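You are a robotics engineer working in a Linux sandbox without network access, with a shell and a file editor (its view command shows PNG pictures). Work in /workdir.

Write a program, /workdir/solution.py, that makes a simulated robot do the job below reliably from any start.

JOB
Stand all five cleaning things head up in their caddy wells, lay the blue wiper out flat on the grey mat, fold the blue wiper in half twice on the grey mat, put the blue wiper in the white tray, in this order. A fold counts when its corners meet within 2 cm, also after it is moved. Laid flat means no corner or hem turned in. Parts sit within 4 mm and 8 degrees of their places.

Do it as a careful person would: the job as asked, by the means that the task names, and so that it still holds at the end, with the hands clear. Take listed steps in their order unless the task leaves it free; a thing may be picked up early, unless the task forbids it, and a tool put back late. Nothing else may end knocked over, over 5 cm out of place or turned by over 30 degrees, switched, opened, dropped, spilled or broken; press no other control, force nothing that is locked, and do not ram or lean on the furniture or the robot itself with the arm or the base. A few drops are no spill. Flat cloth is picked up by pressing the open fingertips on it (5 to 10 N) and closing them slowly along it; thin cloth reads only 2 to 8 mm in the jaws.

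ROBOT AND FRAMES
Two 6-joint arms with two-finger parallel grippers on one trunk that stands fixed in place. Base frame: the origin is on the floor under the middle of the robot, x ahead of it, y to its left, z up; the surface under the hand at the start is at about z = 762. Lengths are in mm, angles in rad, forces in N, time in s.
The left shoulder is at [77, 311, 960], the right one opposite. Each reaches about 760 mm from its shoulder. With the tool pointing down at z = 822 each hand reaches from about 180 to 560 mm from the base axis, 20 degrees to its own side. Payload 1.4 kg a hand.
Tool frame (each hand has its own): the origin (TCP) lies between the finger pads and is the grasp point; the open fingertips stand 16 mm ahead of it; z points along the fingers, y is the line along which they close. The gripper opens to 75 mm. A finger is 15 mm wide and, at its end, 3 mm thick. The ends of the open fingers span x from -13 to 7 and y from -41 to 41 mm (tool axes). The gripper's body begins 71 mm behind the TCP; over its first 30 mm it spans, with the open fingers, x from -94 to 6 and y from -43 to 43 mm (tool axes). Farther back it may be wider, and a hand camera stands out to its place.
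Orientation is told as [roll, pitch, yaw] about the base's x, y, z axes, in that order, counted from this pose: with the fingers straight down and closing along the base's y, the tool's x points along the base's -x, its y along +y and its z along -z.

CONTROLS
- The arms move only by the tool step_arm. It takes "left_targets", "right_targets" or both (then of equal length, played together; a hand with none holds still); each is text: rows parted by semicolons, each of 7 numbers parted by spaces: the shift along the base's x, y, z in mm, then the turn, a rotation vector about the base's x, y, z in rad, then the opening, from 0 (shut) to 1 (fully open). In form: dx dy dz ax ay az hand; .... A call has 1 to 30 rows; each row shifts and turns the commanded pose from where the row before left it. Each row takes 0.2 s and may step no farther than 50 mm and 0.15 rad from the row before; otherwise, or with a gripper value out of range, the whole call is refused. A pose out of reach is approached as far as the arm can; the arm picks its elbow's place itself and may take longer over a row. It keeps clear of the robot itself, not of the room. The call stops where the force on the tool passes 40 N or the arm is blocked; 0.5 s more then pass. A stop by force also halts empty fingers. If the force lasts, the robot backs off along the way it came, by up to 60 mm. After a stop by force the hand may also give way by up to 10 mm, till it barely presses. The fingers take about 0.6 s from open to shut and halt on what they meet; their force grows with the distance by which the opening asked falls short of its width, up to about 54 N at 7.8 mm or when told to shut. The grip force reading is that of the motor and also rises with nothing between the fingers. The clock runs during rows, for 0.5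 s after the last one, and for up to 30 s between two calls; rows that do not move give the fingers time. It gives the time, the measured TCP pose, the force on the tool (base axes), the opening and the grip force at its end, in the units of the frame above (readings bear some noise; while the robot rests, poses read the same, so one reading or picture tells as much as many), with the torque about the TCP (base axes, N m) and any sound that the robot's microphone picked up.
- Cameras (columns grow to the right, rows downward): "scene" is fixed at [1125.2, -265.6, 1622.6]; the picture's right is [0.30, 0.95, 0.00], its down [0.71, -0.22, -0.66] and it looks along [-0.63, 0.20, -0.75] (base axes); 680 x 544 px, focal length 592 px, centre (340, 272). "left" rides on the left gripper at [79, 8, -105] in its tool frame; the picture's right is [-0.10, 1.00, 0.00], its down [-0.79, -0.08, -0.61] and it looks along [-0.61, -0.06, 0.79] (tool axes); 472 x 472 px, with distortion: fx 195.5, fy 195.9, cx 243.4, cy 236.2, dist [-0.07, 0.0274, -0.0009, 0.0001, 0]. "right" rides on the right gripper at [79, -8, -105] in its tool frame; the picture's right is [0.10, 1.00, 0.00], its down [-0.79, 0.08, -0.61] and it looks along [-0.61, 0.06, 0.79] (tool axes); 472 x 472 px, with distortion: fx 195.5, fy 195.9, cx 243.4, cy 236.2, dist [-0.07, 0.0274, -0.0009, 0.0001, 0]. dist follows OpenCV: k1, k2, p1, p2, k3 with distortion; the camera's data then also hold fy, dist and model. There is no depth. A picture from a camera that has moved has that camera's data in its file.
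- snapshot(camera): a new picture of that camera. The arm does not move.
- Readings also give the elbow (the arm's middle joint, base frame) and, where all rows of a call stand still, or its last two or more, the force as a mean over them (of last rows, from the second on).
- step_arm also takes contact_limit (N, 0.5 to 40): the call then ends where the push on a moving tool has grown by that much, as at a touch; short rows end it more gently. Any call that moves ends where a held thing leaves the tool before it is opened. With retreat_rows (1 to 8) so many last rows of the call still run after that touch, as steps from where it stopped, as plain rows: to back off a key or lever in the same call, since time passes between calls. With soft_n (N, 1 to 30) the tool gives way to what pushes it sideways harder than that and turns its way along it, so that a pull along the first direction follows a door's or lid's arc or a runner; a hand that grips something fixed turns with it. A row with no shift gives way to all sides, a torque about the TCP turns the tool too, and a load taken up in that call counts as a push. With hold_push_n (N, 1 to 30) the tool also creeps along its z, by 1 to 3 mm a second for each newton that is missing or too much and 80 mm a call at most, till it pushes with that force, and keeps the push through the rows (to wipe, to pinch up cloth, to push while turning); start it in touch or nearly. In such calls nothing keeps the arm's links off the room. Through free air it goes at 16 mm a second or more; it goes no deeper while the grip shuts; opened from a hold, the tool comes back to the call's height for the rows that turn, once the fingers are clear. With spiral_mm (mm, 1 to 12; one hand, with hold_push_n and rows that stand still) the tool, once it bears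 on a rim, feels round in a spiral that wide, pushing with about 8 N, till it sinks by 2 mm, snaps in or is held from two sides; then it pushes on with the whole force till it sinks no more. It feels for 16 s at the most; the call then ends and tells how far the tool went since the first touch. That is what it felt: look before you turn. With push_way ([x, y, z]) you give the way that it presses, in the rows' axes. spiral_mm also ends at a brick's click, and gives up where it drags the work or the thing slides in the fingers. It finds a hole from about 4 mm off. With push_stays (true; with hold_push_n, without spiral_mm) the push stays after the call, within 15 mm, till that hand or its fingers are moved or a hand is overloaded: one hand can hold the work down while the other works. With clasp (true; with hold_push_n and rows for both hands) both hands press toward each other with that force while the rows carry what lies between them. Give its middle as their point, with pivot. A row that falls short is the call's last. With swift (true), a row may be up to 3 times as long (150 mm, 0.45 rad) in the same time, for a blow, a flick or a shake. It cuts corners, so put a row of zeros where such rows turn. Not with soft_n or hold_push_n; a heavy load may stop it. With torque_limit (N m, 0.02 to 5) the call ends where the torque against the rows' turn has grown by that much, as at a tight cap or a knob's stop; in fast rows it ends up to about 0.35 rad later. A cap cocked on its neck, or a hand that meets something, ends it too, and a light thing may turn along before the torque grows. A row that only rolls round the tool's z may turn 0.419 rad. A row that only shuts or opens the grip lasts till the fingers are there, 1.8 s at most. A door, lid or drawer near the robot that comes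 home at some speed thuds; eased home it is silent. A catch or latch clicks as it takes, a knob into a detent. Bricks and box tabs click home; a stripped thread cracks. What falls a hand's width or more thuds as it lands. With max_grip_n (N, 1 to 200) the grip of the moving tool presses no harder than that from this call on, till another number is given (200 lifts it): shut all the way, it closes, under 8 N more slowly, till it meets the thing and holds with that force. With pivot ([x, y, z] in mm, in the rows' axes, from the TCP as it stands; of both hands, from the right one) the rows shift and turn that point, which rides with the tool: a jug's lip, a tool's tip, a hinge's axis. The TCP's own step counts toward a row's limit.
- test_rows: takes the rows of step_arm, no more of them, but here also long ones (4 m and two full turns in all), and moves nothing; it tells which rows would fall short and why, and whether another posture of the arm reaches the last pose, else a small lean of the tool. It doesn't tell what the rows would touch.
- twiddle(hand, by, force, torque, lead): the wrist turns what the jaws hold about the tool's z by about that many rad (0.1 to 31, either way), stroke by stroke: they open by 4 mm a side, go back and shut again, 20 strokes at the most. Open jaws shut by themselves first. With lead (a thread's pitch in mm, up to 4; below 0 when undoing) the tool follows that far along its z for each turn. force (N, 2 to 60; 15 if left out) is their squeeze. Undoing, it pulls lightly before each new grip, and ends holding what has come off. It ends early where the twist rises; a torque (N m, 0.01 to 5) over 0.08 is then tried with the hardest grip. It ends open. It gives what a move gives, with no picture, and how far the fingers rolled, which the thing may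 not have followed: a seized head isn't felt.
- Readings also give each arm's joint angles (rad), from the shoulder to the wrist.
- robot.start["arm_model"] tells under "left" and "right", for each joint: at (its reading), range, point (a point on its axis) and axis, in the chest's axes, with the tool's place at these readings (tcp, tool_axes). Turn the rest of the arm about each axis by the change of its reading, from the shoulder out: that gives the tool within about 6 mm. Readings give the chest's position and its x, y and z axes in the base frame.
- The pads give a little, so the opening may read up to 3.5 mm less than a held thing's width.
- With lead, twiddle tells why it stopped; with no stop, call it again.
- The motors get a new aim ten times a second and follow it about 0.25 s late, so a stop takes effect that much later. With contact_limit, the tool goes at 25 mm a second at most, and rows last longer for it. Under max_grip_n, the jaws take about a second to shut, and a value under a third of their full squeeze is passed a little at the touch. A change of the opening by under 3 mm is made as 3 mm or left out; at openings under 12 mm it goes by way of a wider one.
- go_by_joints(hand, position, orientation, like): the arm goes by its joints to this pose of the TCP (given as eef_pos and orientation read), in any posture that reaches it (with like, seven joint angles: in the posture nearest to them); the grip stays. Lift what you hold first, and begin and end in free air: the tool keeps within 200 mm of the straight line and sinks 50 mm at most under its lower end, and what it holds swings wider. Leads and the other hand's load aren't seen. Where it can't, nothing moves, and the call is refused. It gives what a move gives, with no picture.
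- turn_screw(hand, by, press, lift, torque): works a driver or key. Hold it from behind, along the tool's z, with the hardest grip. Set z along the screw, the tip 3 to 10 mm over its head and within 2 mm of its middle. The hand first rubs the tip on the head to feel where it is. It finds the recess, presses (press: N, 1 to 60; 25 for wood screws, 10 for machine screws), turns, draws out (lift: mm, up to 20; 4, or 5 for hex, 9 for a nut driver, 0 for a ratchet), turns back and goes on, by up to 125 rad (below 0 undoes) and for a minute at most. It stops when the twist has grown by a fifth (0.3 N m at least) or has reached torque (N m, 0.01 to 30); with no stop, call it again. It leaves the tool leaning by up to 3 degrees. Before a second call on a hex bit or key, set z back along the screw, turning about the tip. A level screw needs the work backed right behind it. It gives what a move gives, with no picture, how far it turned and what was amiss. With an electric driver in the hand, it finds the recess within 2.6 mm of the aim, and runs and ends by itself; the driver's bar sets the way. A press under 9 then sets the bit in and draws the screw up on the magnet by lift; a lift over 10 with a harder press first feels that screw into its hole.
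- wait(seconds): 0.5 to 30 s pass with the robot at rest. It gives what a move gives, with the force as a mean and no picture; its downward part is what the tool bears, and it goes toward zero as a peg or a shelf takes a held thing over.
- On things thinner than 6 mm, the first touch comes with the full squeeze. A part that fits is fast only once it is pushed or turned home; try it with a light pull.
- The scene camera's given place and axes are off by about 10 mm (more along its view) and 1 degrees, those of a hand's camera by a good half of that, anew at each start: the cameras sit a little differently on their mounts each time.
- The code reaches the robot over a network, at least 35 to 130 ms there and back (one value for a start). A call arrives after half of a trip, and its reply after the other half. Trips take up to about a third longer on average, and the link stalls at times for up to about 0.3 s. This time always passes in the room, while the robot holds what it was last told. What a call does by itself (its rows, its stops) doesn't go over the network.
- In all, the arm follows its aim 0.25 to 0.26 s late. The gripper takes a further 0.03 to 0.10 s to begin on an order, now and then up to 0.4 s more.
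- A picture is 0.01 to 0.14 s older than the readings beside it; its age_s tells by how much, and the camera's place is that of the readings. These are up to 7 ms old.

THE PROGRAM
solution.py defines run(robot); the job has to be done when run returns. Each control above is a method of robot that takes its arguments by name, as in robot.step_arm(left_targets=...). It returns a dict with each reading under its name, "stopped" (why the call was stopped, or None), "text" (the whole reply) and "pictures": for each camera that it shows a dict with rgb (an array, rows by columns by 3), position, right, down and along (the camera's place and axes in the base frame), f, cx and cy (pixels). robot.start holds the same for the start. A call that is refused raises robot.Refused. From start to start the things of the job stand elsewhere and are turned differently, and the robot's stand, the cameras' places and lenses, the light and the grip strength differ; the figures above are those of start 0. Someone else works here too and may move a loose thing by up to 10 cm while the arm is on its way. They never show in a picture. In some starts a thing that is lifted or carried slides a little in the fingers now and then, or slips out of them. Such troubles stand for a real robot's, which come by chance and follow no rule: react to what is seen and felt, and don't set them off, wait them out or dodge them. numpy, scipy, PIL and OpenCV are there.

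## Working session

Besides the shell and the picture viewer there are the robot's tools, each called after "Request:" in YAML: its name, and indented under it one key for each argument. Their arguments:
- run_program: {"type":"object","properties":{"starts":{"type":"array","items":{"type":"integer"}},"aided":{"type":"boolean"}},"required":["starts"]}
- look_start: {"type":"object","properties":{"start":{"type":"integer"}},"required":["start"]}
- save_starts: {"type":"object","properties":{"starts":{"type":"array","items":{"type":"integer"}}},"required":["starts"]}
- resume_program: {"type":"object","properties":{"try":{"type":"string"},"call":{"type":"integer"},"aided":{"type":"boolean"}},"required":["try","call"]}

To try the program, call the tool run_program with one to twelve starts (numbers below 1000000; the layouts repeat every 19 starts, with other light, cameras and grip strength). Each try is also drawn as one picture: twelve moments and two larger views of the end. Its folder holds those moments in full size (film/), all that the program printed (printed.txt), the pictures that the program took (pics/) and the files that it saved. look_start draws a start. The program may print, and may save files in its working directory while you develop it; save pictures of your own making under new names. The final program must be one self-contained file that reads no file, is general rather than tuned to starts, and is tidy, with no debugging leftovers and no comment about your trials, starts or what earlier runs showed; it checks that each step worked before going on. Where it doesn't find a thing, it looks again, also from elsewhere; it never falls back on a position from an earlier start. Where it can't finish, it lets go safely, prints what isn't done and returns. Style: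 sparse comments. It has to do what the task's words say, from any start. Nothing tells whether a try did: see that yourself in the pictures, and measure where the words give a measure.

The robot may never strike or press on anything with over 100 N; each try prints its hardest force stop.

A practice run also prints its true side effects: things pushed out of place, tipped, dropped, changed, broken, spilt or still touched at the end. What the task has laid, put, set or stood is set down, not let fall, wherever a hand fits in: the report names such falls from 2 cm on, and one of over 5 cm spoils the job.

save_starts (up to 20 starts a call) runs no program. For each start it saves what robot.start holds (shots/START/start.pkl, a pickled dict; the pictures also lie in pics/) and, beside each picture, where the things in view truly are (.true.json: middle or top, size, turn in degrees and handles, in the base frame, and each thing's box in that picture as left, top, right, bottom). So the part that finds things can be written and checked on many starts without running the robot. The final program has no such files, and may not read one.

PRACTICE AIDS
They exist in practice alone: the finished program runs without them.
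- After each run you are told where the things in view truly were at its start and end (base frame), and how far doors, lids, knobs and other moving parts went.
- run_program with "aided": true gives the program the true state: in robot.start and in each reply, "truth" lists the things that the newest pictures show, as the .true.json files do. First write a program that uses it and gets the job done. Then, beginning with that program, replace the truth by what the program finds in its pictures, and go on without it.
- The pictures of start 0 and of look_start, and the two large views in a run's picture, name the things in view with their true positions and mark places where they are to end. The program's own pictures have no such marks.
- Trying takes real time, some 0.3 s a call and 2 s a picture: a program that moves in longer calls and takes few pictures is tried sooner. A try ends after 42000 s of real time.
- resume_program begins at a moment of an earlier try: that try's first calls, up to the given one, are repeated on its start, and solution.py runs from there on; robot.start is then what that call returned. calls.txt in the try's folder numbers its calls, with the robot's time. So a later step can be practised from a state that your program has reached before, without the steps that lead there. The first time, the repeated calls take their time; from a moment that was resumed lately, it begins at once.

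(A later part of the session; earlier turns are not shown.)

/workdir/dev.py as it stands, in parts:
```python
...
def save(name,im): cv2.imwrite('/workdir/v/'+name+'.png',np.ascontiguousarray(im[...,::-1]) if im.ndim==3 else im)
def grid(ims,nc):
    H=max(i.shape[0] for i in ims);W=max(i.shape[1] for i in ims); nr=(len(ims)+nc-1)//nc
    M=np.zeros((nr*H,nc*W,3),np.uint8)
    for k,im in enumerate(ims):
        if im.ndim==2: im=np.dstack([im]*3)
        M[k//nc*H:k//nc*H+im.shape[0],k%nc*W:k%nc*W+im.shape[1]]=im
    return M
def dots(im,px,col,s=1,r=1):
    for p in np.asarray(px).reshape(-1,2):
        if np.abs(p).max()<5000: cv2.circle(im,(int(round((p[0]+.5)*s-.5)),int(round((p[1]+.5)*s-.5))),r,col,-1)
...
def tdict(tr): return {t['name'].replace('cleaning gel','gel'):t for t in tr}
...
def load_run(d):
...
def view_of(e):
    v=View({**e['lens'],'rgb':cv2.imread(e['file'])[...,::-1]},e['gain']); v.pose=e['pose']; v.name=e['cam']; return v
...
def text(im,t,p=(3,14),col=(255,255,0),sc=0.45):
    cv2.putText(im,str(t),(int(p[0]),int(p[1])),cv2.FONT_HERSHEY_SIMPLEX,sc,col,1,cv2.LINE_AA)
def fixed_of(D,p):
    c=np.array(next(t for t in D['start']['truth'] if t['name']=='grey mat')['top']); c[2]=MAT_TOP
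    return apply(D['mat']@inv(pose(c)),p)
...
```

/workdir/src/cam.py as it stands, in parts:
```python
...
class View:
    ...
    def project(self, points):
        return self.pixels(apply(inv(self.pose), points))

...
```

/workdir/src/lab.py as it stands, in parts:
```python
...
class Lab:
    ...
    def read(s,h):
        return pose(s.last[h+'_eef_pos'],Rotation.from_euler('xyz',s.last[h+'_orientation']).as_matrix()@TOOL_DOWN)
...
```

```bash
cd /workdir; cat src/shape.py src/kin.py src/debug.py; cat exp_c.py
```

```text
class Shape:
    """A stack of round or oblong sections along z: (foot, top, half size at foot, at top, colour)."""

    def __init__(self, sections, step=3.0, beside=None, hollow=None):
        self.sections, self.step, self.beside, self.hollow = sections, step, beside, hollow
        self.round = np.isscalar(sections[0][2])
        self.length = max(section[1] for section in sections)
        self.radius = max(norm(np.atleast_1d(half)) for section in sections for half in section[2:4])
        self.edges = []
        for foot, top, low, high, colour in sections:
            if colour:
                self.add_solid(self.ring(low, foot), self.ring(high, top), colour)

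    def ring(self, half, z):
        if self.round:
            angles = np.arange(40) * np.pi / 20
            return np.c_[half * np.cos(angles), half * np.sin(angles), np.full(40, z)]
        return np.c_[np.array([[1, -1], [1, 1], [-1, 1], [-1, -1]]) * half, np.full(4, z)]

    def add_edge(self, a, b, faces, colour):
        count = max(1, round(norm(b - a) / self.step))
        for f in (np.arange(count) + 0.5) / count:
            self.edges.append((a + f * (b - a), unit(b - a), *faces, min(1.0, norm(b - a) / self.step), colour))
        self.table = None

    def add_solid(self, low, high, colour):
        sides = unit(np.cross(np.roll(low, -1, 0) - low, high - low))
        for k, side in enumerate(sides):
            after = (k + 1) % len(low)
            self.add_edge(low[k], low[after], (side, -Z, side - Z), colour)
            self.add_edge(high[k], high[after], (side, Z, side + Z), colour)
            self.add_edge(low[k], high[k], (side, sides[k - 1], side + sides[k - 1]), colour)

    def add_rim(self, ring, colour, hole=False):
        """The border of a level face: an edge from whichever side above it is seen."""
        for a, b in zip(ring, np.roll(ring, -1, 0)):
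            self.add_edge(a, b, (Z, -Z, np.cross(b - a, -Z if hole else Z)), colour)

    def gap(self, local):
        """Distance of points from the surface, below zero inside."""
        gaps = []
        for foot, top, low, high, _ in self.sections:
            f = np.clip((local[..., 2] - foot) / (top - foot), 0, 1)
            if self.round:
                across = [np.hypot(local[..., 0], local[..., 1]) - (low + f * (high - low))]
            else:
                across = [np.abs(local[..., k]) - (low[k] + f * (high[k] - low[k])) for k in (0, 1)]
            parts = np.array(across + [np.maximum(foot - local[..., 2], local[..., 2] - top)])
            gaps.append(np.sqrt((np.maximum(parts, 0) ** 2).sum(0)) + np.minimum(parts.max(0), 0))
        return np.maximum(np.min(gaps, 0), -self.hollow.gap(local) if self.hollow else -np.inf)

    def outline(self, eye):
        """Points of the outline seen from eye, with tangent, outward direction, weight and colour."""
        if self.table is None:
            self.table = [np.array(column) for column in zip(*self.edges)]
        point, tangent, first, second, out, weight, colour = self.table
        toward = unit(eye - point)
        keep = ((first * toward).sum(1) > 0) != ((second * toward).sum(1) > 0)
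        return point[keep], tangent[keep], unit(out[keep]), weight[keep], colour[keep]


class Body:
    """A shape at a pose, with the covariance of that pose (None where it is taken as known)."""

    def __init__(self, shape, T=None, spread=None):
        self.shape, self.pose, self.spread = shape, T, spread
        self.found = self.share = 0.0

    def gap(self, points):
        return self.shape.gap(apply(inv(self.pose), points))


def spread_of(shift, turn):
    return np.diag(np.r_[np.broadcast_to(shift, 3), np.radians(np.broadcast_to(turn, 3))] ** 2)


def hidden(points, eye, solids):
    out = np.zeros(len(points), bool)
    if len(points) and solids:
        runs = np.r_[np.arange(2, 30, 3.0), np.arange(30, 220, 6.0)]
        along = points[:, None] + unit(eye - points)[:, None] * runs[:, None]
        for solid in solids:
            out |= solid.gap(along).min(1) < -0.3
    return out


def find_edges(view, pixels, normals, colours, reach, beside):
    """Searches along each normal for the place where its colour ends."""
    offsets = np.arange(-reach - 3, reach + 3.01, 0.5)
    profile = view.sample(pixels[:, None] + normals[:, None] * offsets[:, None])
    width = len(offsets) - 12
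    part = lambda shift: profile[:, 6 + shift:6 + shift + width]
    inner, outer = (part(-3) + part(-4)) / 2, (part(3) + part(4)) / 2
    slope = np.linalg.norm(part(1) - part(-1), axis=2)
    score = np.zeros(slope.shape)
    for colour in set(colours):
        rows = colours == colour
        other = likeness(outer[rows], beside) if beside else 1 - likeness(outer[rows], colour)
        if colour == "slate":
            other = np.maximum(other, np.clip((inner[rows].sum(2) / (outer[rows].sum(2) + 1) - 1.1) * 4, 0, 1))
        score[rows] = likeness(inner[rows], colour) * other
    score *= slope / (slope + 0.06 * inner.max(2) + 3) * np.exp(-0.4 * (offsets[6:-6] / reach) ** 2)
    score[:, 1:-1] *= (slope[:, 1:-1] >= slope[:, :-2]) & (slope[:, 1:-1] >= slope[:, 2:])
    best = score[:, 1:-1].argmax(1) + 1
    rows = np.arange(len(pixels))
    before, peak, after = (slope[rows, best + k] for k in (-1, 0, 1))
    found = offsets[6:-6][best] + 0.25 * (before - after) / np.minimum(before - 2 * peak + after, -1e-3)
    found = pixels + normals * found[:, None]
    return found, (score[rows, best] > 0.15) & view.shows(found)


def match_outline(view, body, reach, solids):
    point, tangent, out, weight, colour = body.shape.outline(apply(inv(body.pose), view.eye))
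    world = apply(body.pose, point)
    pixels = view.project(world)
    keep = view.shows(pixels)
    keep[keep] = ~hidden(world[keep], view.eye, solids)
    if not keep.any():
        return None
    point, world, pixels, weight = point[keep], world[keep], pixels[keep], weight[keep]
    tangent = view.project(world + 0.1 * tangent[keep] @ body.pose[:3, :3].T) - pixels
    normal = unit(np.c_[tangent[:, 1], -tangent[:, 0]])
    outward = view.project(world + 0.1 * out[keep] @ body.pose[:3, :3].T) - pixels
    normal *= np.where((outward * normal).sum(1) < 0, -1, 1)[:, None]
    weight = weight * np.minimum(np.linalg.norm(tangent, axis=1) * 10 * body.shape.step / 3, 1.5)
    found, good = find_edges(view, pixels, normal, colour[keep], reach, body.shape.beside)
    return point[good], found[good], normal[good], weight[good], weight.sum()


def align(views, bodies, reaches=(8, 4, 2, 2), others=()):
    """Moves the uncertain cameras and bodies until the outlines lie on the pictures' edges."""
    free = [item for item in (*views, *bodies) if item.spread is not None]
    slot = {id(item): slice(6 * k, 6 * k + 6) for k, item in enumerate(free)}
    start = [item.pose for item in free]
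    prior = np.zeros((6 * len(free),) * 2)
    for item in free:
        prior[slot[id(item)], slot[id(item)]] = np.linalg.inv(item.spread)
    x = np.zeros(len(prior))
    solids = [body for body in (*bodies, *others) if body.shape.length > 3]
    for reach in reaches:
        matches = [(view, body, match_outline(view, body, reach, solids)) for view in views for body in bodies]
        matches = [match for match in matches if match[2] is not None]
        for scale in (reach / 2, reach / 4, reach / 5):
            info, pull = np.zeros_like(prior), np.zeros_like(x)
            tally = {id(body): [0.0, 1e-6] for body in bodies}
            for view, body, (point, found, normal, weight, total) in matches:
                world = apply(body.pose, point)
                pixels = view.project(world)
                miss = ((pixels - found) * normal).sum(1)
                slope = np.stack([((view.project(world + 0.1 * a) - pixels) * normal).sum(1) * 10 for a in (X, Y, Z)], 1)
                J = np.zeros((len(point), len(x)))
                for item, sign in ((view, -1), (body, 1)):
                    if id(item) in slot:
                        J[:, slot[id(item)]] = sign * np.c_[slope, np.cross(world - item.pose[:3, 3], slope)]
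                w = weight / (1 + (miss / max(scale, 0.5)) ** 2) ** 2 / (0.7 + 0.3 * reach) ** 2 * 2
                info += J.T @ (J * w[:, None])
                pull += J.T @ (w * miss)
                tally[id(body)][0] += weight[np.abs(miss) < 1.2].sum()
                tally[id(body)][1] += total
            if free:
                x -= np.linalg.solve(info + prior, pull + prior @ x)
            for item, first in zip(free, start):
                item.pose = nudged(first, x[slot[id(item)]])
    for body in bodies:
        body.found, body.share = tally[id(body)][0], tally[id(body)][0] / tally[id(body)][1]
    for item in free:
        item.info = info[slot[id(item)], slot[id(item)]]
def turns(axis, angles):
    """Rotation matrices about one axis for an array of angles."""
    K = np.cross(np.eye(3), axis)
    angles = np.asarray(angles, float)[..., None, None]
    return np.eye(3) + np.sin(angles) * K + (1 - np.cos(angles)) * (K @ K)


class Chain:
    """Kinematics of an arm with a base turn, three parallel joints and two crossing wrist joints."""

    JOINTS = [0, 1, 3, 4, 5, 6]

    def __init__(self, start, side):
        model = start["arm_model"][side]
        chest = pose(start["chest position"])
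        pick = lambda key: np.array(model[key], float)[self.JOINTS]
        self.at, self.range = pick("at"), pick("range")
        self.point, self.axis = apply(chest, pick("point")), unit(pick("axis"))
        R = Rotation.from_matrix(np.array(model["tool_axes"], float).T).as_matrix()
        self.tool = chest @ pose(model["tcp"], R)
        self.base = self.point[0]
        self.outward = np.cross(self.axis[1], Z)
        wrist = self.point[4] + self.axis[4] * ((self.point[5] - self.point[4]) @ self.axis[4])
        self.wrist = apply(inv(self.tool), wrist)
        self.links = self.in_plane(np.array([*self.point[1:4], wrist]))

    def in_plane(self, points):
        """Height plus i times reach: a turn of the parallel joints is then a complex factor."""
        return points[..., 2] + 1j * ((points - self.base) @ self.outward)

    def frames(self, q):
        """Tool pose, joint points and joint axes for joint angles (..., 6)."""
        q = np.asarray(q, float)
        R, t = np.broadcast_to(np.eye(3), q.shape[:-1] + (3, 3)), np.zeros(3)
        points, axes = [], []
        for j in range(6):
            points.append(R @ self.point[j] + t)
            axes.append(R @ self.axis[j])
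            R = R @ turns(self.axis[j], q[..., j] - self.at[j])
            t = points[j] - R @ self.point[j]
        T = np.zeros(q.shape[:-1] + (4, 4))
        T[..., :3, :3], T[..., :3, 3], T[..., 3, 3] = R, t, 1
        return T @ self.tool, np.stack(points, -2), np.stack(axes, -2)

    def forward(self, q):
        return self.frames(q)[0]

    def inverse(self, T):
        """Joint angles (elbow up) for tool poses (..., 4, 4); beyond its reach the elbow's is far out of range."""
        R = T[..., :3, :3]
        wrist = R @ self.wrist + T[..., :3, 3] - self.base
        swing = wrap(np.arctan2(wrist[..., 1], wrist[..., 0]) - bearing(self.outward))
        M = turns(Z, -swing) @ R @ self.tool[:3, :3].T
        across, fifth, sixth = self.axis[1], self.axis[4], self.axis[5]
        aim = M @ sixth
        slope, level = across @ np.cross(fifth, sixth), across @ sixth
        sway = np.arcsin(np.clip(aim @ across * np.sign(slope), -1, 1)) - np.arctan(level / slope)
        flat = lambda v: v[..., 2] + 1j * (v @ self.outward)
        pitch = np.angle(flat(aim) / flat(turns(fifth, sway) @ sixth))
        spun = np.swapaxes(turns(across, pitch) @ turns(fifth, sway), -1, -2) @ M @ fifth
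        roll = np.arctan2(spun @ np.cross(sixth, fifth), spun @ fifth)
        upper, fore, last = np.diff(self.links)
        span = (wrist[..., 2] + self.base[2] + 1j * np.hypot(wrist[..., 0], wrist[..., 1])
                - last * np.exp(1j * pitch) - self.links[0])
        cosine = (np.abs(span) ** 2 - abs(upper) ** 2 - abs(fore) ** 2) / (2 * abs(upper) * abs(fore))
        elbow = np.arccos(np.clip(cosine, -1, 1)) - np.angle(fore / upper)
        shoulder = np.angle(span / (upper + fore * np.exp(1j * elbow)))
        q = self.at + np.stack([swing * self.axis[0, 2], shoulder, elbow - np.clip(cosine - 1, 0, 0.2) * 5,
                                pitch - shoulder - elbow, sway, roll], -1)
        middle = self.range.mean(1)
        return middle + wrap(q - middle)

    def margin(self, q):
        """How far the joints are from their ends; a nearly straight elbow counts as one."""
        low = self.range[:, 0] + vec(0, 0, 0.25, 0, 0.1, 0)
        high = self.range[:, 1] - vec(0, 0, 0, 0, 0.1, 0)
        return np.minimum(q - low, high - q).min(-1)

    def loads(self, q):
        """Rough gravity torques on the joints, N m."""
        T, points, axes = self.frames(q)
        hand = T[..., :3, :3] @ vec(-45, 0, -90) + T[..., :3, 3]
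        centres = np.concatenate([(points[..., 1:5, :] + points[..., 2:6, :]) / 2, hand[..., None, :]], -2)
        weights = vec(11.8, 8.8, 4.4, 3.9, 6.9) * (np.arange(1, 6) >= np.arange(6)[:, None])
        moments = weights @ centres - weights.sum(1)[:, None] * points
        return (np.cross(moments, -Z) * axes).sum(-1) / 1000
import pickle, os, base64, zlib
np.set_printoptions(precision=1, suppress=True, linewidth=200)
LOG = []
STATE = {}
def log(*a):
    with open("dbg.txt", "a") as f:
        print("[%.0f #%d]" % (STATE["rig"].reply.get("t", 0), STATE["rig"].robot.n) if "rig" in STATE else "", *a, file=f)
class Spy:
    def __init__(s, robot):
        s.r = robot; s.start = robot.start; s.Refused = robot.Refused; s.truth = robot.start.get("truth"); s.n = 0
    def __getattr__(s, name):
        f = getattr(s.r, name)
        def call(**k):
            r = f(**k); s.n += 1
            if name == "snapshot": s.truth = r.get("truth")
            return r
        return call
def record(rig, view, picture):
    STATE["rig"] = rig
    view.number = rig.robot.n
    LOG.append(dict(n=rig.robot.n, cam=view.name, view=view, lens={k: v for k, v in picture.items() if k != "rgb"}, gain=rig.gains[view.name].copy(),
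                    truth=rig.robot.truth, tools={s: a.pose for s, a in rig.arms.items()}, gaps={s: a.gap for s, a in rig.arms.items()},
                    joints={s: a.joints for s, a in rig.arms.items()}, t=rig.reply.get("t"), tag=STATE.get("tag")))
    for e in LOG[-12:-11]:
        if "view" in e: e["pose"] = e.pop("view").pose
def dump(rig, **more):
    out = [{**{k: v for k, v in e.items() if k != "view"}, **({"pose": e["view"].pose} if "view" in e else {})} for e in LOG]
    arms = {s: dict(error=a.error, doubt=a.doubt, mount=a.mount, tips=[t[:2] for t in a.tips], sightings=a.sightings) for s, a in rig.arms.items()}
    start = {k: v for k, v in rig.robot.start.items() if k != "pictures"}
    pickle.dump(dict(log=out, arms=arms, mat=rig.mat.pose if rig.mat else None, scene=rig.scene_pose, start=start, gains=rig.gains, **more), open("log.pkl", "wb"))
def truth(rig, name):
    return next((t for t in rig.robot.truth or [] if name in t["name"]), None)
def checkpoint(rig, name, **more):
    """Saves what a resumed run needs."""
    st = STATE.get("start") or rig.robot.start
    start = {k: v for k, v in st.items() if k not in ("pictures", "text")}
    start["pictures"] = {c: {**p, "rgb": np.zeros((4, 4, 3), np.uint8)} for c, p in st["pictures"].items()}
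    arms = {s: dict(error=a.error, doubt=a.doubt, sightings=a.sightings, tips=[t[:2] for t in a.tips], opening=a.opening, command=a.command) for s, a in rig.arms.items()}
    pickle.dump(dict(n=rig.robot.n, t=rig.reply.get('t', 0), start=start, arms=arms, mat=rig.mat.pose, scene=rig.scene_pose, gains=rig.gains, solids={n: b.pose for n, b in rig.solids.items()}, more=more), open(f"cp_{rig.robot.n:04d}_{name}.pkl", "wb"))
def restore(robot):
    Ds = [pickle.loads(zlib.decompress(base64.b64decode(r))) for r in RESUME]
    D = min(Ds, key=lambda D: sum(norm(np.array(D['start']['arm_model'][s]['tcp']) * 0 + D['arms'][s]['command'][:3, 3] - robot.start[s + '_eef_pos']) for s in SIDES) + 10 * abs(D.get('t', 0) - robot.start['t']))
    spy = Spy(robot); now = spy.start; spy.start = STATE["start"] = D["start"]; spy.n = D["n"]
    rig = Rig(spy); STATE["rig"] = rig
    rig.mat, rig.scene_pose, rig.gains = Body(MAT, D["mat"]), D["scene"], D["gains"]
    rig.solids = {n: Body({**SHAPES, 'caddy': CADDY, 'tray': TRAY}[n], T) for n, T in D.get('solids', {}).items()}
    rig.note(now)
    for s, a in rig.arms.items():
        a.__dict__.update(D["arms"][s]); v = View(D["start"]["pictures"][s]); a.tips = [(*t, v.pixels) for t in a.tips]
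    return rig, D["more"]
def fixed(rig, p):
    c = np.array(next(t for t in rig.robot.start['truth'] if t['name'] == 'grey mat')['top']); c[2] = MAT_TOP
    return apply(rig.mat.pose @ inv(pose(c)), p)
def own_corners(rig):
    t = truth(rig, 'blue wiper')
    return t and fixed(rig, np.array(t['own_corners']))
def report(w):
    t = truth(w.rig, 'blue wiper'); S = w.sheet
    if not t: return log('SURVEY area %.2f' % (S.area / SIDE ** 2), np.hstack(S.misfit(SIDE, SIDE)).round())
    c = STATE['own'] = own_corners(w.rig); d = np.linalg.norm(c[:, None] - c, axis=2); q = S.quad()
    log('SURVEY open', t['lies_open'], 'area %.2f' % (S.area / SIDE ** 2), 'misfit', np.hstack(S.misfit(SIDE, SIDE)).round(), 'quad', np.linalg.norm(q - np.roll(q, 1, 0), axis=1).round(),
        'D', d[np.triu_indices(4, 1)].round(), 'z', (c[:, 2] - MAT_TOP).round(), 'top', t['top_z'])
def miss_of(w):
    if 'own' not in STATE: return ''
    return np.linalg.norm(w.sheet.quad()[:, None] - STATE['own'], axis=2).min(1).round()
def pairs(w, tag):
    c = own_corners(w.rig)
    if c is None: return log('PAIRS', tag, 'unseen')
    d = np.linalg.norm(c[:, None] - c, axis=2)[np.triu_indices(4, 1)]; e = np.linalg.norm((c[:, None] - c)[..., :2], axis=2)[np.triu_indices(4, 1)]
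    log('PAIRS', tag, d[d < 100].round(), 'xy', e[d < 100].round(), 'rel', (c - vec(*c[0, :2], MAT_TOP)).round().astype(int).tolist())
def judge(w, what, *points):
    LOG[-1].setdefault('marks', []).extend(points)
    if 'own' in STATE:
        d = np.linalg.norm((np.array(points)[:, None] - STATE['own'])[..., :2], axis=2); log('CHOICE', what, d.argmin(1), d.min(1).round())
def why():
    if 'asked' not in STATE: return ''
    rig, paths, o = STATE['asked']; b = {a: a.balls(np.array(paths[a]) if a in paths else [a.aim], o.get('gap')) for a in rig.arms.values()}; out = []
    for a, p in paths.items():
        q = a.joints_for(np.array(p)); m = a.chain.margin(q); j = np.minimum(q - a.chain.range[:, 0] - vec(0, 0, .25, 0, .1, 0), a.chain.range[:, 1] - q)[m.argmin()].argmin()
        near = min((room(b[a], [s]).min(), n) for n, s in rig.solids.items())
        out.append('%s reach %.2f %d/%d j%d beam %.0f room %.0f %s' % (a.side[0], m.min(), m.argmin(), len(m), j, room(b[a], []).min(), *near))
    return '; '.join(out) + ' apart %.0f' % apart(*b.values()).min()
RESUME = None
def measure(w, tag, a, b, z):
    w.survey(MAT_TOP + z); pairs(w, tag); q = w.sheet.quad()
    log('NOTE sides', np.linalg.norm(q - np.roll(q, -1, 0), axis=1).round(), np.hstack(w.sheet.misfit(a, b)).round())
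def main(rig):
    STATE['steps'] = 7
    w = Wiper(rig); w.spread(STATE['more'].get('trailed'), STATE['more'].get('lays', 0)); checkpoint(rig, 'flat')
    w.lay_ridge(0.5); measure(w, 'half', SIDE, SIDE / 2, 2); checkpoint(rig, 'half')
    w.fold_over(); measure(w, 'quarter', SIDE / 2, SIDE / 2, 4)
    q = w.sheet.quad(); w.examine(q[1:2]); w.pat(q[1] + vec(-22, 20, 0), -Y); measure(w, 'patted', SIDE / 2, SIDE / 2, 4); checkpoint(rig, 'quarter')
    w.put_away(); w.survey(MAT_TOP + 6); pairs(w, 'tray')
```

```bash
cd /workdir; cat exp_a.py; cat lg.sh; cat sp.py; cat dev.py; ./lg.sh 055 | cut -c1-220 | head -70
```

```text
def main(rig):
    w = Wiper(rig); w.survey()
    try:
        w.lay_slanting(); w.survey(); checkpoint(rig, 'doubled'); w.lay_square(X, True); w.survey(); checkpoint(rig, 'square')
    except Trouble as t: log('TROUBLE', t, why())
#!/bin/bash
# lg.sh NNN : compact logs
for d in $(ls -d /workdir/runs/$1_start* | sort -V); do echo -n "== ${d##*start} "; grep -h "SURVEY\|CHOICE\|TROUBLE\|span\|stopped\|Error\|GAP\|NOTE\|PAIRS" $d/dbg.txt | sed -E 's/^\[[0-9]+ #([0-9]+)\] SURVEY open ([0-9.]+) .*misfit (\[[^]]*\]).* D (\[[^]]*\]) z (\[[^]]*\]).*/|#\1 \2/; s/^\[[0-9]+ #[0-9]+\] //; s/span ([0-9]+).*/s\1/; s/CHOICE //; s/PAIRS //; s/ rel .*//; s/NOTE //; s/lifted (.)[a-z]+ GAP /\1/; s/stopped stopped in row.*held thing left.*/LEFT/; s/\. *\]/]/g; s/\[ +/[/g' | cut -c1-150 | tr '\n' ' '; echo; done
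exec(open('dev.py').read())
# sp.py run first last ncols [size] [half]: all pictures of a stretch of calls, hand pictures upright
D=load_run('runs/'+sys.argv[1]); ims=[]; S=int(sys.argv[5]) if len(sys.argv)>5 else 260; H=int(sys.argv[6]) if len(sys.argv)>6 else 75
for e in D['log']:
    if not int(sys.argv[2])<=e['n']<=int(sys.argv[3]) or (os.environ.get('TAGS') and not (e['tag'] or '').startswith(tuple(os.environ['TAGS'].split(',')))): continue
    v=view_of(e)
    if e['cam']=='scene':
        w=next((x for x in e['truth'] if x['name']=='blue wiper'),None)
        if not w: continue
        c=v.project(fixed_of(D,np.array(w['centre']))).astype(int); h=int(np.clip(np.abs(v.project(fixed_of(D,np.array(w['own_corners'])))-c).max()+14,55,150))
    else: c=v.project(tip_of(e['tools'][e['cam']])).astype(int)-[0,H//3]; h=H if e['tag']!='hang' else 150
    c=np.clip(c,h,[v.width-h,v.height-h]); im=cv2.resize(np.clip(v.image[c[1]-h:c[1]+h,c[0]-h:c[0]+h]*1.15,0,255).astype(np.uint8),(S,S),interpolation=cv2.INTER_CUBIC)
    if e['cam']!='scene': im=np.ascontiguousarray(im[::-1,::-1])
    text(im,f"{e['n']} {e['cam'][0]} {e['tag']}"); ims.append(im)
save('a',grid(ims,int(sys.argv[4])))
import pickle,sys,glob,os,json
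for f in open('/workdir/parts.txt').read().split(): exec(open(f'/workdir/src/{f}.py').read())
np.set_printoptions(precision=2,suppress=True,linewidth=170)
def save(name,im): cv2.imwrite('/workdir/v/'+name+'.png',np.ascontiguousarray(im[...,::-1]) if im.ndim==3 else im)
def grid(ims,nc):
    H=max(i.shape[0] for i in ims);W=max(i.shape[1] for i in ims); nr=(len(ims)+nc-1)//nc
    M=np.zeros((nr*H,nc*W,3),np.uint8)
    for k,im in enumerate(ims):
        if im.ndim==2: im=np.dstack([im]*3)
        M[k//nc*H:k//nc*H+im.shape[0],k%nc*W:k%nc*W+im.shape[1]]=im
    return M
def dots(im,px,col,s=1,r=1):
    for p in np.asarray(px).reshape(-1,2):
        if np.abs(p).max()<5000: cv2.circle(im,(int(round((p[0]+.5)*s-.5)),int(round((p[1]+.5)*s-.5))),r,col,-1)
def up(im,s): return cv2.resize(im,None,fx=s,fy=s,interpolation=cv2.INTER_CUBIC)
def truth_pose(t):
    n=t['name']; c=np.array(t['centre']); L=t['size'][2]; yaw=np.radians(t['yaw'])
    R=rot(yaw*Z)
    if t['tilt']>45: R=R@rot(np.pi/2*X)
    return pose(c-R[:,2]*L/2,R)
def tdict(tr): return {t['name'].replace('cleaning gel','gel'):t for t in tr}
def outline_im(v,bodies,s=3,reach=2,box=None,others=()):
    im=up(np.clip(v.image,0,255).astype(np.uint8),s); allp=[]
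    for b in bodies:
        p=b.shape.outline(apply(inv(b.pose),v.eye))[0]; w=apply(b.pose,p); w=w[~hidden(w,v.eye,[x for x in (*bodies,*others) if x.shape.length>3])]
        px=v.project(w); px=px[v.shows(px)]; allp.append(px); dots(im,px,(255,0,0),s)
        m=match_outline(v,b,reach,[x for x in (*bodies,*others) if x.shape.length>3])
        if m is not None: dots(im,m[1],(0,255,0),s)
    if box=='auto':
        a=np.concatenate(allp)
        if len(a): lo=np.maximum(a.min(0)-12,0).astype(int); hi=(a.max(0)+12).astype(int); im=im[lo[1]*s:hi[1]*s,lo[0]*s:hi[0]*s]
    return im
def load_run(d):
    D=pickle.load(open(d+'/log.pkl','rb'))
    files={}
    for f in sorted(glob.glob(d+'/pics/*.png')):
        b=os.path.basename(f)
        if not b.startswith('000'): files.setdefault(b[4:-4],[]).append(f)
    cnt={}
    for e in D['log']:
        cnt[e['cam']]=cnt.get(e['cam'],0)+1
    idx={c:len(files[c])-cnt[c] for c in cnt}
    for e in D['log']:
        e['file']=files[e['cam']][idx[e['cam']]]; idx[e['cam']]+=1
    return D
def view_of(e):
    v=View({**e['lens'],'rgb':cv2.imread(e['file'])[...,::-1]},e['gain']); v.pose=e['pose']; v.name=e['cam']; return v
def lines(im,px,col,s=1,closed=False,w=1):
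    cv2.polylines(im,[np.round(((np.asarray(px)+.5)*s-.5)*16).astype(np.int32)],closed,col,w,cv2.LINE_AA,4)
def text(im,t,p=(3,14),col=(255,255,0),sc=0.45):
    cv2.putText(im,str(t),(int(p[0]),int(p[1])),cv2.FONT_HERSHEY_SIMPLEX,sc,col,1,cv2.LINE_AA)
def fixed_of(D,p):
    c=np.array(next(t for t in D['start']['truth'] if t['name']=='grey mat')['top']); c[2]=MAT_TOP
    return apply(D['mat']@inv(pose(c)),p)
def top_view(v,centre,half=240,cell=1.0,z=763):
    a=np.arange(half,-half,-cell); P=np.zeros((len(a),len(a),3)); P[...,0]=centre[0]+a[:,None]; P[...,1]=centre[1]+a[None,:]; P[...,2]=z
    return np.clip(v.sample(v.project(P)),0,255).astype(np.uint8), (lambda p:(np.array(centre[:2])+half-np.asarray(p)[...,:2])[...,::-1]/cell)
def cloth_sheet(d,tags=None,top=True,cell=1.3,cams=('scene',)):
    D=load_run(d); ims=[]
    for e in D['log']:
        if e['cam'] not in cams or not e['tag'] or (tags and not any(e['tag'].startswith(t) for t in tags)): continue
        v=view_of(e); t=tdict(e['truth'] or []).get('blue wiper')
        if top: im,f=top_view(v,D['mat'][:3,3],cell=cell)
        else: im=np.clip(v.image,0,255).astype(np.uint8); f=v.project
        im=np.ascontiguousarray(im)
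        if t:
            c=fixed_of(D,np.array(t['own_corners']))
            for k,p in enumerate(c):
                q=f(v.on_level(v.project(p),763)) if top else f(p); dots(im,q,(255,0,0),r=2); text(im,k,q+3,(255,60,60))
        text(im,f"{d[5:]} #{e['n']} {e['tag']} "+(str(t['lies_open']) if t else '')); ims.append(im)
    return ims
== 0 |#54 0.27 drag [3] [1] LEFT r2.2 tip [-34.   39. -290] miss 1 [[55, -65, 139], [4, 4, -7], [32, -32, 31], [50, -90, 232]] section [82. 104.  88] [12. -36] 100 -2.6 caught 2.2 [[8, -60, 90], [10, 13, -59], [3, -9, -2
== 2 |#54 0.3 drag [3] [7] r1.9 tip [31.   38. -314] miss 22 [[-44, -80, 159], [10, 9, -19], [-38, -62, 32], [-1, -68, 289]] section [102. 108. 120] [-25. -47] 100 -2.6 caught 0.2 [[-49, -42, 109], [21, -1, -69], [-42, -
== 3 |#54 0.27 drag [3] [4] LEFT r1.8 tip [-50.   20. -304] miss 2 [[75, -60, 130], [3, -1, -8], [24, -27, 80], [101, -32, 282]] section [40. 106.  92] [18. -6] 100 -2.3 caught 1.4 [[33, -111, 94], [-10, -32, -55], [-18,
== 5 |#54 0.26 drag [3] [2] r2.1 tip [-58.   20. -316] miss 1 [[105, -62, 176], [-2, 4, -10], [61, -38, 31], [104, -40, 289]] section [78. 68. 64] [26. -22] 80 0.2 caught 2.1 [[106, -25, 126], [2, -7, -54], [66, -14, -16
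== 7 |#54 0.27 drag [3] [30] r1.8 tip [-44.   24. -295] miss 3 [[57, 16, 106], [-2, 4, -10], [72, -84, 71], [101, -44, 266]] section [74. 64. 86] [18. -21] 80 0.3 caught 2.2 [[57, 49, 58], [-12, 22, -53], [88, -42, 25], 
== 9 |#54 0.32 drag [3] [4] r2.3 tip [-36.   19. -284] miss 18 [[108, -46, 118], [7, 1, -25], [-22, -51, 48], [68, -33, 235]] section [138.  34.  98] [9. 7] 100 -0.2 caught 2.0 [[129, -58, 68], [27, -13, -75], [-1, -59, 
== 10 |#54 0.28 drag [3] [30] r1.9 tip [-49.   -4. -314] miss 21 [[67, -3, 112], [-6, 6, -17], [24, 15, 53], [82, -24, 277]] section [66. 92. 42] [21. -4] 100 -1.4 caught 1.9 [[46, -59, 69], [-4, -15, -66], [16, -14, 3],
== 13 |#54 0.35 drag [3] [14] r1.9 tip [-18.   41. -336] miss 4 [[9, -75, 163], [3, 2, -8], [-11, -44, 58], [40, -56, 292]] section [58. 104.  96] [-0. -25] 100 -2.4 caught 1.8 [[-13, -75, 112], [14, -5, -54], [-36, -46,
```

```bash
cd /workdir; cat sv2.py; cat > sd.py <<'EOF'
exec(open('dev.py').read())
# sd.py glob tags(comma, with index e.g. hang:0,survey:1) cell : scene crops round the cloth, with true corner numbers
ims=[]; S=int(sys.argv[3]) if len(sys.argv)>3 else 300; spec=[s.split(':') for s in sys.argv[2].split(',')]
for d in sorted(sum((glob.glob('runs/'+g) for g in sys.argv[1].split(',')),[]),key=lambda d:int(d.split('start')[1])):
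    D=load_run(d)
    for tag,k in spec:
        es=[e for e in D['log'] if e['cam']=='scene' and e['tag']==tag]
        if not -len(es)<=int(k)<len(es): ims.append(np.zeros((S,S,3),np.uint8)); continue
        e=es[int(k)]; v=view_of(e); w=tdict(e['truth'] or []).get('blue wiper')
        P=v.project(fixed_of(D,np.array(w['own_corners']))) if w else v.project(D['mat'][:3,3])[None]
        c=((P.max(0)+P.min(0))/2).astype(int); h=int(np.clip(np.abs(P-c).max()+16,60,150)); c=np.clip(c,h,[v.width-h,v.height-h])
        im=cv2.resize(np.clip(v.image[c[1]-h:c[1]+h,c[0]-h:c[0]+h]*1.2,0,255).astype(np.uint8),(S,S),interpolation=cv2.INTER_CUBIC)
        for j,p in enumerate(P): q=(p-c+h)*S/2/h; dots(im,q,(255,0,0),r=2); text(im,j,q+3,(255,60,60))
        text(im,f"{d.split('start')[1]} #{e['n']} {tag} {w['lies_open'] if w else ''}"); ims.append(im)
save('a',grid(ims,int(os.environ.get('NC',len(spec)))))
EOF
rm -f v/a.png; NC=6 python3 sd.py '055_start[3579],055_start1[03]' hang:0,down:0,survey:1 290
```

```text
exec(open('dev.py').read())
# sv2.py 'run glob' nfirst [cell] [skip]: the first surveys of each run, two runs a row
ims=[]; n=int(sys.argv[2]); cell=float(sys.argv[3]) if len(sys.argv)>3 else 2.2; skip=int(sys.argv[4]) if len(sys.argv)>4 else 0
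for run in sorted(glob.glob('runs/'+sys.argv[1]),key=lambda r:(r[:9],len(r),r)):
    if not os.path.exists(run+'/log.pkl'): continue
    D=load_run(run); row=[]
    for e in [e for e in D['log'] if e['cam']=='scene' and e['tag']=='survey'][skip:skip+n]:
        v=view_of(e)
        try: S=Sheet(v)
        except Trouble: continue
        im,f=top_view(v,S.middle,half=215,cell=cell); im=np.ascontiguousarray(np.clip(im*1.15,0,255).astype(np.uint8))
        for p in e.get('marks',[]): cv2.circle(im,tuple(int(x) for x in f(p)),7,(0,255,0),1,cv2.LINE_AA)
        t=tdict(e['truth'] or []).get('blue wiper')
        if t:
            for k,p in enumerate(fixed_of(D,np.array(t['own_corners']))): q=f(v.on_level(v.project(p),763)); dots(im,q,(255,0,0),r=2); text(im,k,q+3,(255,60,60),0.4)
        text(im,f"{run[14:]} #{e['n']} {t['lies_open'] if t else ''}"); row.append(im)
    if row: ims+=row+[row[0]*0]*(n-len(row))
save('a',grid(ims,2*n))
```

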